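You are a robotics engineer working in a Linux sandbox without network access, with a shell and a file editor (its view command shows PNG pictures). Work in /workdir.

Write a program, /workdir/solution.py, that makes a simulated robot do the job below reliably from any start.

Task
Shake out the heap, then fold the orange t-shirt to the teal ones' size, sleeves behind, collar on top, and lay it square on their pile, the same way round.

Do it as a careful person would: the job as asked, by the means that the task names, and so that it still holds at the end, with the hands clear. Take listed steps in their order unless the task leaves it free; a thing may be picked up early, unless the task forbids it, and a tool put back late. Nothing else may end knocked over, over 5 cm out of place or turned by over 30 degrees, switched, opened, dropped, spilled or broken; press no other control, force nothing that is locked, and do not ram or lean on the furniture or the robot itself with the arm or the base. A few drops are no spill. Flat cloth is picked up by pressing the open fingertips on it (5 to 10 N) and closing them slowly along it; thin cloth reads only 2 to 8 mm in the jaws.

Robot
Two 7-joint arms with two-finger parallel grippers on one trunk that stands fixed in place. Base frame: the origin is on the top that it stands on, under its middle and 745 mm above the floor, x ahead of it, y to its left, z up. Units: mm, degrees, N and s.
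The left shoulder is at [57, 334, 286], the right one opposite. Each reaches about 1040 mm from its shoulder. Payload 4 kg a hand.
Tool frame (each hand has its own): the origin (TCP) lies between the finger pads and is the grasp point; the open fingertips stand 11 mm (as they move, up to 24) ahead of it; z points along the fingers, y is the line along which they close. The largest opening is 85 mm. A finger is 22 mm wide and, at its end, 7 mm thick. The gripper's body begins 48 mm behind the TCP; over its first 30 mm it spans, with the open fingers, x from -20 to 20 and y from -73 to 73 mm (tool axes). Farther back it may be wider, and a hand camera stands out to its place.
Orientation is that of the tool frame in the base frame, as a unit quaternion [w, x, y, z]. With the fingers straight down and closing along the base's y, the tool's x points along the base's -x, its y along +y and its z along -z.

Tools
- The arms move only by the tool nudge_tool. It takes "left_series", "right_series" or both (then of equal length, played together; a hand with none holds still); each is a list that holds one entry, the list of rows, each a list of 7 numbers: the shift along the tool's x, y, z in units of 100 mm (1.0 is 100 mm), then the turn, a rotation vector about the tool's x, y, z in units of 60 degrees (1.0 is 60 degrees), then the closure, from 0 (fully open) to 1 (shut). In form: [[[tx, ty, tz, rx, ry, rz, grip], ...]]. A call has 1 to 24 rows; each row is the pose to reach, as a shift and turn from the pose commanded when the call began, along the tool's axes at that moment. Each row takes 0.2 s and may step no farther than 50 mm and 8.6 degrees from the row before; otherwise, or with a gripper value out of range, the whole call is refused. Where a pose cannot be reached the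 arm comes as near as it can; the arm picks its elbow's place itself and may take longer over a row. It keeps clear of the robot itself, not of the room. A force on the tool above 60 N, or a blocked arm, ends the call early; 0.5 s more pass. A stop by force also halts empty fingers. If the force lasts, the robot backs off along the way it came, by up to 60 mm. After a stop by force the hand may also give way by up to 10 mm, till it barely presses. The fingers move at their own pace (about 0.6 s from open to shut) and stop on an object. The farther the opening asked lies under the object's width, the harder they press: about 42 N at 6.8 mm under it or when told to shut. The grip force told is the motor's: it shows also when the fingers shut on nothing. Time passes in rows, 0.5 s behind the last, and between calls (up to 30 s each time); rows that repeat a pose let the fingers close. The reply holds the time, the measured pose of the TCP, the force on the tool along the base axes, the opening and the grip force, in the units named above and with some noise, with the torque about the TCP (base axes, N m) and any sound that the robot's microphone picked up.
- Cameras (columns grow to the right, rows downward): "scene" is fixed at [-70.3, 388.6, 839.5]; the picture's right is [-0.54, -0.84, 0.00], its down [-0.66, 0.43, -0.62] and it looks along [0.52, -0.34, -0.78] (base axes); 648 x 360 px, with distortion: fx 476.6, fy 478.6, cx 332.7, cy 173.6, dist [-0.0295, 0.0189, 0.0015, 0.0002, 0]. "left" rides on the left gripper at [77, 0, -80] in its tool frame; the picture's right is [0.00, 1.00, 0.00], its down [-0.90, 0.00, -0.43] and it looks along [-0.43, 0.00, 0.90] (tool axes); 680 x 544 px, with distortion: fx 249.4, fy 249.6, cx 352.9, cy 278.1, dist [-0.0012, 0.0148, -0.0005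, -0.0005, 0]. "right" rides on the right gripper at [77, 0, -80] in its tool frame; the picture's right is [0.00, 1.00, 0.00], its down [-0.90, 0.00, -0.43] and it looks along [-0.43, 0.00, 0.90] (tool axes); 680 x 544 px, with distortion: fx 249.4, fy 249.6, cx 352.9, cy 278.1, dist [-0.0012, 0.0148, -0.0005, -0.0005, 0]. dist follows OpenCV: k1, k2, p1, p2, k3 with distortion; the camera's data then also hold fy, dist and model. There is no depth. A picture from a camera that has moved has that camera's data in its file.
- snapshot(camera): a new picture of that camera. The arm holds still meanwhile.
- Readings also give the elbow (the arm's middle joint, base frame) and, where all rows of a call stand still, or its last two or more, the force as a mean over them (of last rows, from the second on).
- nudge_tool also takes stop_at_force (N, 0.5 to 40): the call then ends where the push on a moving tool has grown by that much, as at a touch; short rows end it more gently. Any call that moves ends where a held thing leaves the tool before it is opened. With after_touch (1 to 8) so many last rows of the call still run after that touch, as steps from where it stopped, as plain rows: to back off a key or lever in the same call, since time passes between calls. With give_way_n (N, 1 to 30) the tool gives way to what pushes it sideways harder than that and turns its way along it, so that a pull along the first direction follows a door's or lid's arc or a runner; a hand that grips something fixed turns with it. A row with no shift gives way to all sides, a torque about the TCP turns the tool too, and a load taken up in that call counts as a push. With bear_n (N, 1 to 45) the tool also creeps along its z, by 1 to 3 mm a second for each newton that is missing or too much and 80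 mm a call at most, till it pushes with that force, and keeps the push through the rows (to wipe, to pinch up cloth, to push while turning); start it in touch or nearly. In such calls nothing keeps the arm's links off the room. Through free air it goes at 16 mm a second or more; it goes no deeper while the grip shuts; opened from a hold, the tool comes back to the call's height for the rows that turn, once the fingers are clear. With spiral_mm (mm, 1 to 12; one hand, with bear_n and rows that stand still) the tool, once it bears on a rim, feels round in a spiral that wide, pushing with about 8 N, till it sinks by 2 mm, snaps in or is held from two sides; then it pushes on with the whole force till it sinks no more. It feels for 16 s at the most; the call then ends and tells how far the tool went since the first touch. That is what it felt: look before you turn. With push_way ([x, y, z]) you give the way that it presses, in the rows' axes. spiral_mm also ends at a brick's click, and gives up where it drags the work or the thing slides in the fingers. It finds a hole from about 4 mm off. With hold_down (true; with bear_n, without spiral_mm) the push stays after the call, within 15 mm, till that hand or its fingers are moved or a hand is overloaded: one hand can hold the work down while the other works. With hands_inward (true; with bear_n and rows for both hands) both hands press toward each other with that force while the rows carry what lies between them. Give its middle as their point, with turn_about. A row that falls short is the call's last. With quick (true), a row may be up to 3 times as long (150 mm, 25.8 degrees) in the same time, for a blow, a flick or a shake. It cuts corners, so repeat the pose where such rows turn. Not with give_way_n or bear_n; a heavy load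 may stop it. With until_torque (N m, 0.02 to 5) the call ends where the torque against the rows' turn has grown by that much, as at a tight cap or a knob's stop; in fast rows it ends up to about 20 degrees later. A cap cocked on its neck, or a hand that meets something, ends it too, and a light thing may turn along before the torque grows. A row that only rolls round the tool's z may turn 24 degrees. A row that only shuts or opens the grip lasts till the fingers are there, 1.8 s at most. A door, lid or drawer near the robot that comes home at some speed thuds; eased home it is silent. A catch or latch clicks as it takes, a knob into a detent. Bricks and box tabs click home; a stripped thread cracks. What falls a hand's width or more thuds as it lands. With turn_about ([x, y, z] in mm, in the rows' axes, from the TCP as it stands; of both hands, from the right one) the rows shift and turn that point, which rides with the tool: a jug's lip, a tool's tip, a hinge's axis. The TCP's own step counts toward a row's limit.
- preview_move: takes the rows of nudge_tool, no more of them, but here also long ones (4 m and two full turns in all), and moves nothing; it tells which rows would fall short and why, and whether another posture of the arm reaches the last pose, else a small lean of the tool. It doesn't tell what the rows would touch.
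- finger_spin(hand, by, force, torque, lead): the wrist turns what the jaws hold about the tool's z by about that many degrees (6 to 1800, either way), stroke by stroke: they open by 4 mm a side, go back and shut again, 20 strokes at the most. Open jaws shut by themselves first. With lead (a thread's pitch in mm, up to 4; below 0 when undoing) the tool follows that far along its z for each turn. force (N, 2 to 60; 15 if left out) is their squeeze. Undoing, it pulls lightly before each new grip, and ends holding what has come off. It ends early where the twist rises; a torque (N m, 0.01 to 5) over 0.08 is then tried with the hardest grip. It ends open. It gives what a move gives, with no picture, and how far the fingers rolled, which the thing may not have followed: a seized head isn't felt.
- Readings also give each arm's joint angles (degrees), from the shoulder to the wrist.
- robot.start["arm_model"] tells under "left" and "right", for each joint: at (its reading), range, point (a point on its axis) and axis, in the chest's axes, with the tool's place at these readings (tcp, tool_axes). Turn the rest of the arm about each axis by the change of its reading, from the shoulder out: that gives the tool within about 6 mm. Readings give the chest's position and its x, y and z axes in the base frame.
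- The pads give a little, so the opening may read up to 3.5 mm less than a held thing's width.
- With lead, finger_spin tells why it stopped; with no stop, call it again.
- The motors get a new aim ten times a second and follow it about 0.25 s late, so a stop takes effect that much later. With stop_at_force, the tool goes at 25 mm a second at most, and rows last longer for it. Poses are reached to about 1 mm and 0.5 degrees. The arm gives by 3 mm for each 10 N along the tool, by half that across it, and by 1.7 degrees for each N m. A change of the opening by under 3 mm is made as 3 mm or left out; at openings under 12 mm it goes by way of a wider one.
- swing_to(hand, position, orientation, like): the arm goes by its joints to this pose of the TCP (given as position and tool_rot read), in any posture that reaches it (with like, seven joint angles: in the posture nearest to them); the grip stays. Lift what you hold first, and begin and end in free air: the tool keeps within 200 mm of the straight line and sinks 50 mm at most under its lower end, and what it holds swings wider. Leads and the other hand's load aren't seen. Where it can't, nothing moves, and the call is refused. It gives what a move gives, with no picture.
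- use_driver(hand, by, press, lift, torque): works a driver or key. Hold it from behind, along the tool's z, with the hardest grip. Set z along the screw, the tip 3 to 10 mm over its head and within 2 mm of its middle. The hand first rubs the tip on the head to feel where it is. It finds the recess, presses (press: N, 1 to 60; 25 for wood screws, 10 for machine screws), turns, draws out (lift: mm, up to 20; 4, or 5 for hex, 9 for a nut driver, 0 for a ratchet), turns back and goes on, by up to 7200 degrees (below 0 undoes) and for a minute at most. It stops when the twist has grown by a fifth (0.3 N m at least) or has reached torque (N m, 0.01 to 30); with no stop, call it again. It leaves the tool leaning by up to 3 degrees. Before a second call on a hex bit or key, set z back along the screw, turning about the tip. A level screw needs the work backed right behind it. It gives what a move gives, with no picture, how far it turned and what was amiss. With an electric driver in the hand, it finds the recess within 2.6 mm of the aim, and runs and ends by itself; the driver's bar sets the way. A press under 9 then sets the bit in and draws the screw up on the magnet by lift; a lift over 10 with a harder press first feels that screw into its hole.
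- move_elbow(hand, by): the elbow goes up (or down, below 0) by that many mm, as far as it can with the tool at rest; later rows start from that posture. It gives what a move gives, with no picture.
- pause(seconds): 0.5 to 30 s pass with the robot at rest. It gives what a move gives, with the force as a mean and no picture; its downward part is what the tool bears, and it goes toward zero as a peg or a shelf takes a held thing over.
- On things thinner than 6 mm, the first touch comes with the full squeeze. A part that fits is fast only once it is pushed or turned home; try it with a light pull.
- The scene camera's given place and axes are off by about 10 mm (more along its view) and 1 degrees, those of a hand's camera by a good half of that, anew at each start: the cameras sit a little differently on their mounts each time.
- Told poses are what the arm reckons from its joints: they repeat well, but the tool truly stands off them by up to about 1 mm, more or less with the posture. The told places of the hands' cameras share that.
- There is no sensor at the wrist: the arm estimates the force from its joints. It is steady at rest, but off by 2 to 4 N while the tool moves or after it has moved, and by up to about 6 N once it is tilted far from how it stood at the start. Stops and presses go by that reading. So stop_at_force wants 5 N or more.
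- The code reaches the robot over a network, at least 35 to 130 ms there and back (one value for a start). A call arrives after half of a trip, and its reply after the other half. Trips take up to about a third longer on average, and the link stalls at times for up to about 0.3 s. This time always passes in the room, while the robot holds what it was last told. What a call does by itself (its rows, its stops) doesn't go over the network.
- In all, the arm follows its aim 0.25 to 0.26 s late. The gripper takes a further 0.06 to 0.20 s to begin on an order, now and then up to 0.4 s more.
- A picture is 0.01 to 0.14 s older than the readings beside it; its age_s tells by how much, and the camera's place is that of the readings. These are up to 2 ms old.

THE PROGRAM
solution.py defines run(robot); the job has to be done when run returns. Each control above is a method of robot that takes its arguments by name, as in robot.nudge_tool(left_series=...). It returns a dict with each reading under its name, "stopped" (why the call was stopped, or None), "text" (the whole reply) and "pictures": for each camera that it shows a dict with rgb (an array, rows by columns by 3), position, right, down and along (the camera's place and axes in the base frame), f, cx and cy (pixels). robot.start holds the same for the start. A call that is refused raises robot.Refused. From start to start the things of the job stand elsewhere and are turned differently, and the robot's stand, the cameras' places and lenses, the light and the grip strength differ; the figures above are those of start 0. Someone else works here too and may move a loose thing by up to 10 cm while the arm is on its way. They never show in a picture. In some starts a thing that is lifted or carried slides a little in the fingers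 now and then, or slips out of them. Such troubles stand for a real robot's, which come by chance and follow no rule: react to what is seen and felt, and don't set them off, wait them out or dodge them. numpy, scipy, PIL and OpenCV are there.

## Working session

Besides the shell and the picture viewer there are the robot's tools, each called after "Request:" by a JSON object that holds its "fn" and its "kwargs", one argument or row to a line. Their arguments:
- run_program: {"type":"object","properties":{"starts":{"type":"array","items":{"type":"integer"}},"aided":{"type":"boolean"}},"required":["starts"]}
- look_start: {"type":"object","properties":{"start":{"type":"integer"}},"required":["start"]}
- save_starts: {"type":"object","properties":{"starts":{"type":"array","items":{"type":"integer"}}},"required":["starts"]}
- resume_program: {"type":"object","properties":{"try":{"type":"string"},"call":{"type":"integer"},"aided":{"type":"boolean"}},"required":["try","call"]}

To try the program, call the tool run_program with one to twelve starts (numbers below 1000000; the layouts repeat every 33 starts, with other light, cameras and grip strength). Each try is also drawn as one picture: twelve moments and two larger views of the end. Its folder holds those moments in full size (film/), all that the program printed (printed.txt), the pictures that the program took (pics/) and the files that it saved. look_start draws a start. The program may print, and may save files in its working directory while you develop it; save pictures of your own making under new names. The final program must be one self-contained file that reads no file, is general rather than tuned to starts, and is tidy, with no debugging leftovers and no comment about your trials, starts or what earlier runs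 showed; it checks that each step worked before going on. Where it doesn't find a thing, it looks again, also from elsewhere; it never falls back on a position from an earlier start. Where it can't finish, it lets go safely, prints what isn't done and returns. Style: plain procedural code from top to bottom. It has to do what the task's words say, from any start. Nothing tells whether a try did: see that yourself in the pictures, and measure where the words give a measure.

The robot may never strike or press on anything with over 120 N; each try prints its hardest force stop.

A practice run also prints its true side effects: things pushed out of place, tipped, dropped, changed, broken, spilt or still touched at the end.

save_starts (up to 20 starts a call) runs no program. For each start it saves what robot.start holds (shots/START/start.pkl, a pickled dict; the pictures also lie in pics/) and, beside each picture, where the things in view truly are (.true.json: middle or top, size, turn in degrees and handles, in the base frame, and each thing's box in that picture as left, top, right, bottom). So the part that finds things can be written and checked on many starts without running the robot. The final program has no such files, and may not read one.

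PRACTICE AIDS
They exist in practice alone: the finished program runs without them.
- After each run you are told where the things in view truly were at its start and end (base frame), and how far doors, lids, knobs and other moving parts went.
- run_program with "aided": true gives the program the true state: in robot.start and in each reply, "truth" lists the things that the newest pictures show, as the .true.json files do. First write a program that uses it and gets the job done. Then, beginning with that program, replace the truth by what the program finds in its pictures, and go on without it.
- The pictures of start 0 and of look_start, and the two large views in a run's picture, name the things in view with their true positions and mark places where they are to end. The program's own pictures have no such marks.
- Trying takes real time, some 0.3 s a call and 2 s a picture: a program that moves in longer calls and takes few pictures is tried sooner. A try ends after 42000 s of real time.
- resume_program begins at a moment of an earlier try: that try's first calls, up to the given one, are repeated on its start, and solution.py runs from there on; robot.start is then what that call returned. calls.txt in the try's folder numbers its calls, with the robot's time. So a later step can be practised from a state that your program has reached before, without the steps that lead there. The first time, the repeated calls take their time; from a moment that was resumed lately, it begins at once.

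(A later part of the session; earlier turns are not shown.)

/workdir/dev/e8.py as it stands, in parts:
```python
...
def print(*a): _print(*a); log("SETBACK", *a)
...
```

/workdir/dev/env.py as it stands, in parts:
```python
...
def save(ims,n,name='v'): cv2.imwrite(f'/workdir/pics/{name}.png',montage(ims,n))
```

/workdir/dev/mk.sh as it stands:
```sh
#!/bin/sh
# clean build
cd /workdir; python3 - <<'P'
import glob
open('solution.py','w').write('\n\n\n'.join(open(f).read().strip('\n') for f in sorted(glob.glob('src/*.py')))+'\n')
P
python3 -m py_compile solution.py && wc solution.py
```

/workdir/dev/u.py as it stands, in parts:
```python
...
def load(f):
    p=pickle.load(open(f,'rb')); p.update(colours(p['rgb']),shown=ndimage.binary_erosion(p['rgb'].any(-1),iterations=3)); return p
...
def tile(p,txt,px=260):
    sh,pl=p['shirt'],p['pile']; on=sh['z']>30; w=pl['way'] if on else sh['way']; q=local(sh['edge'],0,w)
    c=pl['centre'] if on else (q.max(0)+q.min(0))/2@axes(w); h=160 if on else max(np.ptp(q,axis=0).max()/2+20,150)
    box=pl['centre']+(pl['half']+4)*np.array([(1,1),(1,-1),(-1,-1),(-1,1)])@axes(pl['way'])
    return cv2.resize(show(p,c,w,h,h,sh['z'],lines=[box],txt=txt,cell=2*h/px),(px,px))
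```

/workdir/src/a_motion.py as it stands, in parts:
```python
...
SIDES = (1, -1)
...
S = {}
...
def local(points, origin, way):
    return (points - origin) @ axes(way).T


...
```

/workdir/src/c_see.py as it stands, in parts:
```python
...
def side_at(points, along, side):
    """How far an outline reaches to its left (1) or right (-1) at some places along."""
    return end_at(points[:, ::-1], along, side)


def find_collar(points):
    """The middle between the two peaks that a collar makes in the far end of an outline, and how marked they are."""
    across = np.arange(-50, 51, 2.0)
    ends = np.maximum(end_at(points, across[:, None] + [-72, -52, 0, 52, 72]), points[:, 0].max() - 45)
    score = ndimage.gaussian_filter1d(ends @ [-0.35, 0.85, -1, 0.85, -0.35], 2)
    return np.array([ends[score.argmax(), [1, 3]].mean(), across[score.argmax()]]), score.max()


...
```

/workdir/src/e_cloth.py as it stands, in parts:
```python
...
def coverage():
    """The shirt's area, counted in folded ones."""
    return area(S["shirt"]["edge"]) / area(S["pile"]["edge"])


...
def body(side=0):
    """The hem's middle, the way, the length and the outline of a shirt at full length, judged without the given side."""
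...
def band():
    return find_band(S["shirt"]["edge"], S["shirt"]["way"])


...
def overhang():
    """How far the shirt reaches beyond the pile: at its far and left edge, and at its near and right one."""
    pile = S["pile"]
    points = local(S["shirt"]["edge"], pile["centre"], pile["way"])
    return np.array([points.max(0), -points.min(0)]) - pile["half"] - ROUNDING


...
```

View /workdir/pics/v.png

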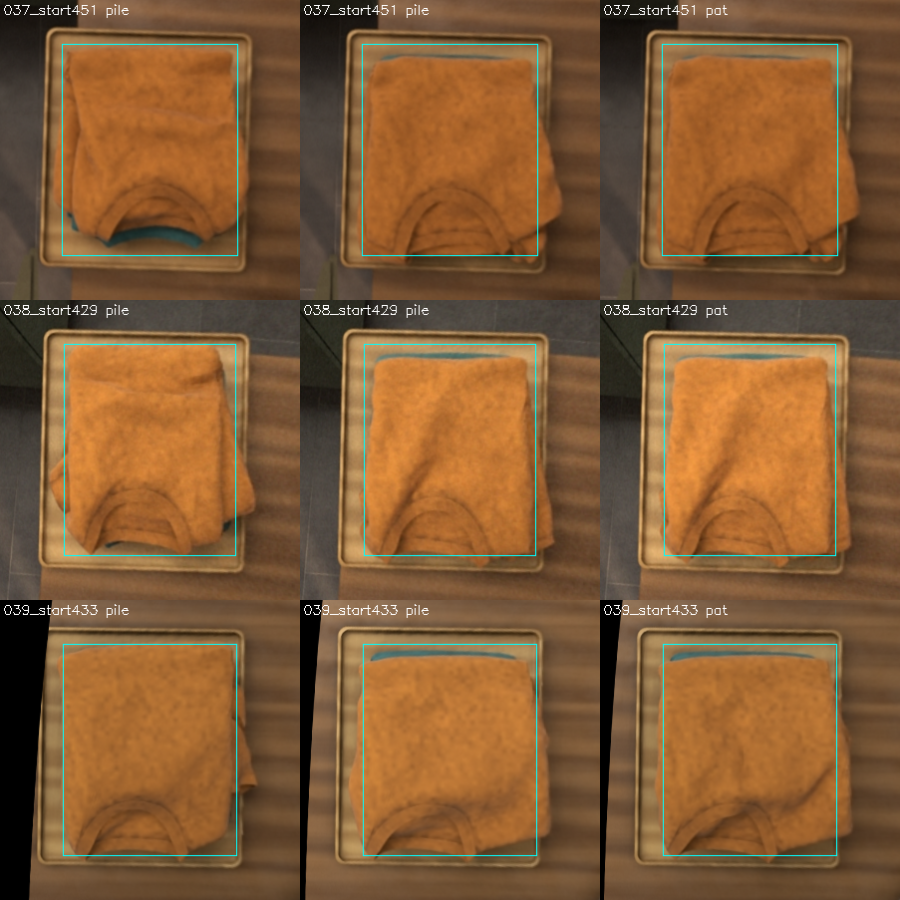

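```bash
cd /workdir; cat > dev/g7.py <<'P'
# usage: RUNS ; strip measures against the result
exec(open('/workdir/dev/u.py').read())
R=[]
for f in sorted(glob.glob('/workdir/dev/stages/*.pkl')):
    if f.split('/')[-1][:3] not in sys.argv[1:]: continue
    o=pickle.load(open(f,'rb'))
    if not all(t in o for t in ('pile','half','right','flat')): continue
    def use(t): S['shirt']=o[t]['shirt']; S['pile']=o[t]['pile']; return o[t]['shirt']['edge']
    s=int(f.split('start')[1][:-4]); r=dict(s=s,o=o)
    use('flat'); r['cov']=coverage()*100; hem,way,tall,p=body(); r['w20']=sum(side_at(p,25,k) for k in SIDES); r['w110']=sum(side_at(p,110,k) for k in SIDES); r['w200']=sum(side_at(p,200,k) for k in SIDES)
    use('right'); c,w,t,h=band(); r['s0'],r['s2'],r['s4'],r['s6'],r['s8']=h.sum(0)[::2]
    use('half'); c,w,t,h=band(); r['hmax']=h.sum(0).max()
    e=use('pile'); pl=S['pile']; r['pw']=np.ptp(local(e,pl['centre'],pl['way'])[:,1]); r['over']=overhang()[:,1].max()
    r['col']=abs(find_collar(local(e,pl['centre'],pl['way']+180))[0][1])
    e=use('last' if 'last' in o else 'pile'); pl=S['pile']; r['lw']=np.ptp(local(e,pl['centre'],pl['way'])[:,1]); r['lover']=overhang()[:,1].max()
    R.append(r)
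R.sort(key=lambda r:r['pw']); K=[k for k in R[0] if k!='o']
print(' '.join('%5s'%k for k in K))
for r in R[:6]+R[-16:]: print(' '.join('%5.0f'%r[k] for k in K))
print(' '.join('%5.0f'%np.mean([r[k] for r in R]) for k in K)); print(' '.join('%5.0f'%np.std([r[k] for r in R]) for k in K))
for y in ('pw','col'): print(' '.join('%5.2f'%np.corrcoef([r[k] for r in R],[r[y] for r in R])[0,1] for k in K),y)
pick=R[-9:]; save([tile(r['o'][t],'%d %.0f'%(r['s'],r['pw']),200) for t in ('flat','right','half','pile') for r in pick],9)
P
python3 dev/g7.py 024 029 030 034 036
```

```text
    s   cov   w20  w110  w200    s0    s2    s4    s6    s8  hmax    pw  over   col    lw lover
  328   383   316   313   316   168   171   162   160   159   173   180    -2     4   180    -2
  352   361   314   318   316   170   173   160   153   154   178   181    -5    18   181    -5
  444   363   310   300   313   178   173   166   160   148   182   182    -5    12   182    -5
  357   369   306   317   309   160   169   165   168   161   178   182     3    14   182     3
  449   387   297   307   320   169   166   159   156   146   172   182     0     2   182     0
  305   377   314   310   319   154   168   168   171   172   173   182     3     2   182     3
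  394   373   317   321   313   182   184   184   179   159   189   203    10     6   203    10
  443   387   315   323   323   166   170   165   164   155   176   203    16    12   193     6
  391   376   315   313   317   170   165   163   160   160   171   204    10     2   204    10
  330   366   318   321   323   172   170   162   159   160   177   205    14    24   200    10
  447   375   301   316   315   169   175   170   166   150   178   205    11     0   197     6
  349   381   310   307   313   172   180   180   178   165   185   206    12    22   201    10
  365   363   314   315   317   184   191   187   177   159   196   207    10    26   207    11
  451   360   317   321   321   175   178   171   165   155   186   207     8     2   207     8
  370   373   314   315   320   168   169   167   160   160   188   208    12    12   206    12
  334   371   316   314   317   170   167   176   178   174   180   208    10    10   208    10
  356   356   311   305   302   158   169   167   178   165   177   209    12    30   200     9
  331   378   309   313   315   162   169   171   169   178   182   210    12    16   202     9
  433   375   310   303   313   185   177   178   172   155   202   210    17    22   216    23
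  429   375   316   318   317   168   163   162   158   156   182   217    17    18   204    16
  448   369   303   310   306   162   170   170   162   157   173   224    21     2   209    12
  387   376   306   318   314   184   187   185   177   176   193   226    18     4   210    13
  383   372   311   312   315   171   173   170   168   159   181   197     8     9   195     7
   52    10     6     6     5     7     6     7     7     9     7    10     5     7     9     5
 0.18 -0.01  0.03  0.24 -0.03  0.22  0.30  0.40  0.22  0.26  0.40  1.00  0.85  0.18  0.93  0.78 pw
-0.13 -0.14  0.34 -0.05 -0.10  0.06  0.06  0.00 -0.03 -0.13  0.18  0.18  0.22  1.00  0.17  0.28 col
```

View /workdir/pics/v.png

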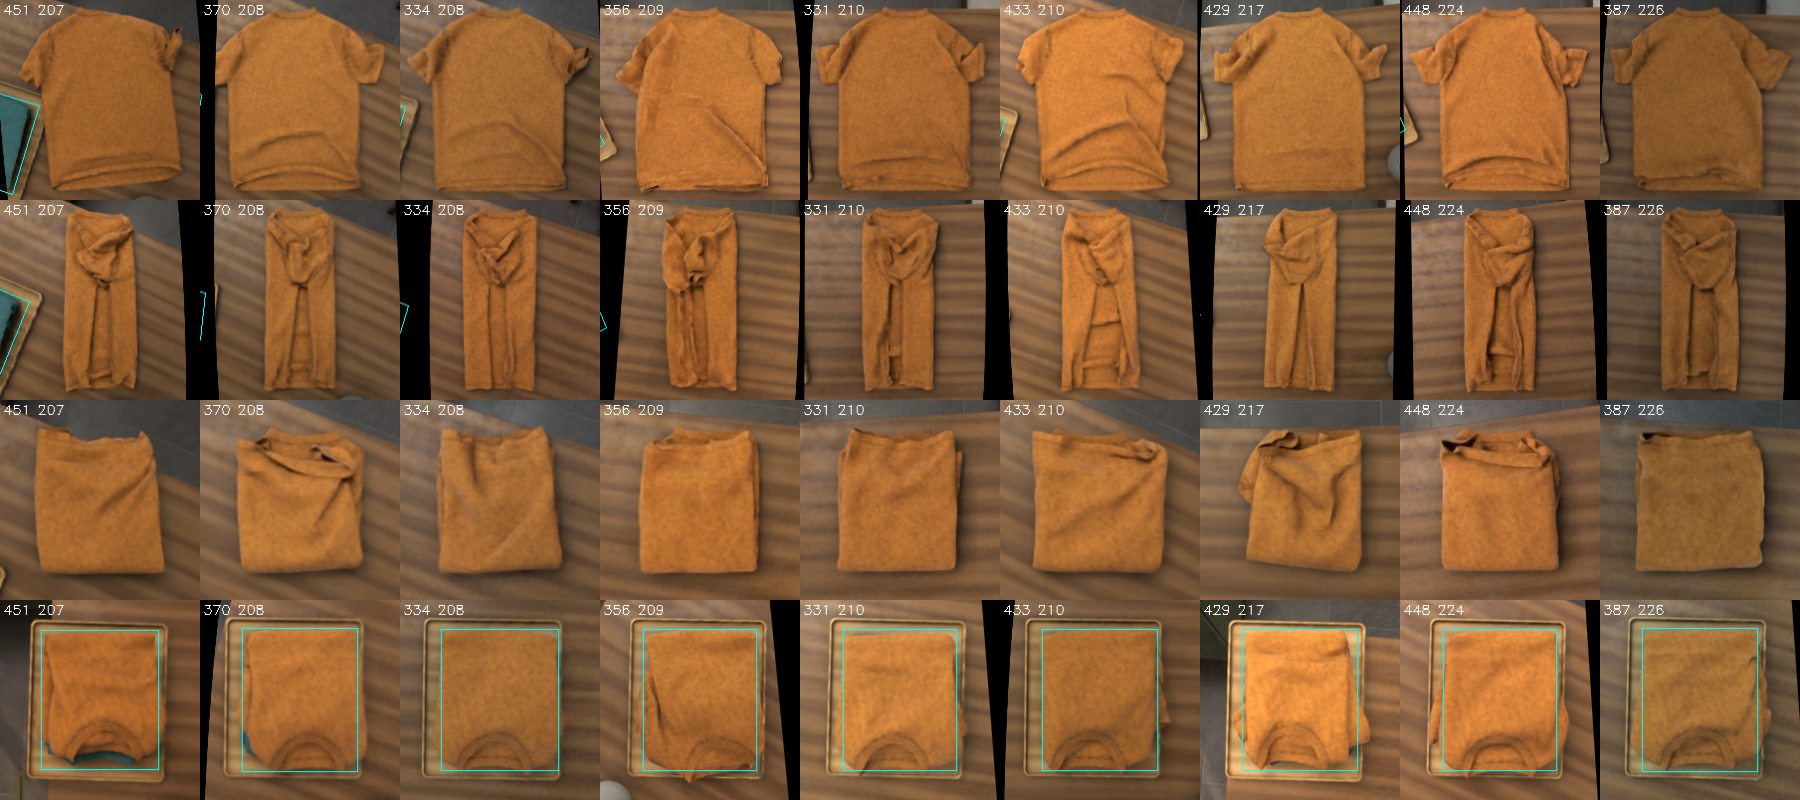

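```bash
cd /workdir; cp old/030src/*.py src/; sh dev/mk.sh; cmp solution.py runs/036_start452/solution.py && echo "identical to the file tried in runs 034 and 036"; grep -n "open(\|imwrite\|truth\|pickle\|log(" solution.py | grep -v "is_open(\|np.log("
```

```text
 1404  8921 65109 solution.py
identical to the file tried in runs 034 and 036
```

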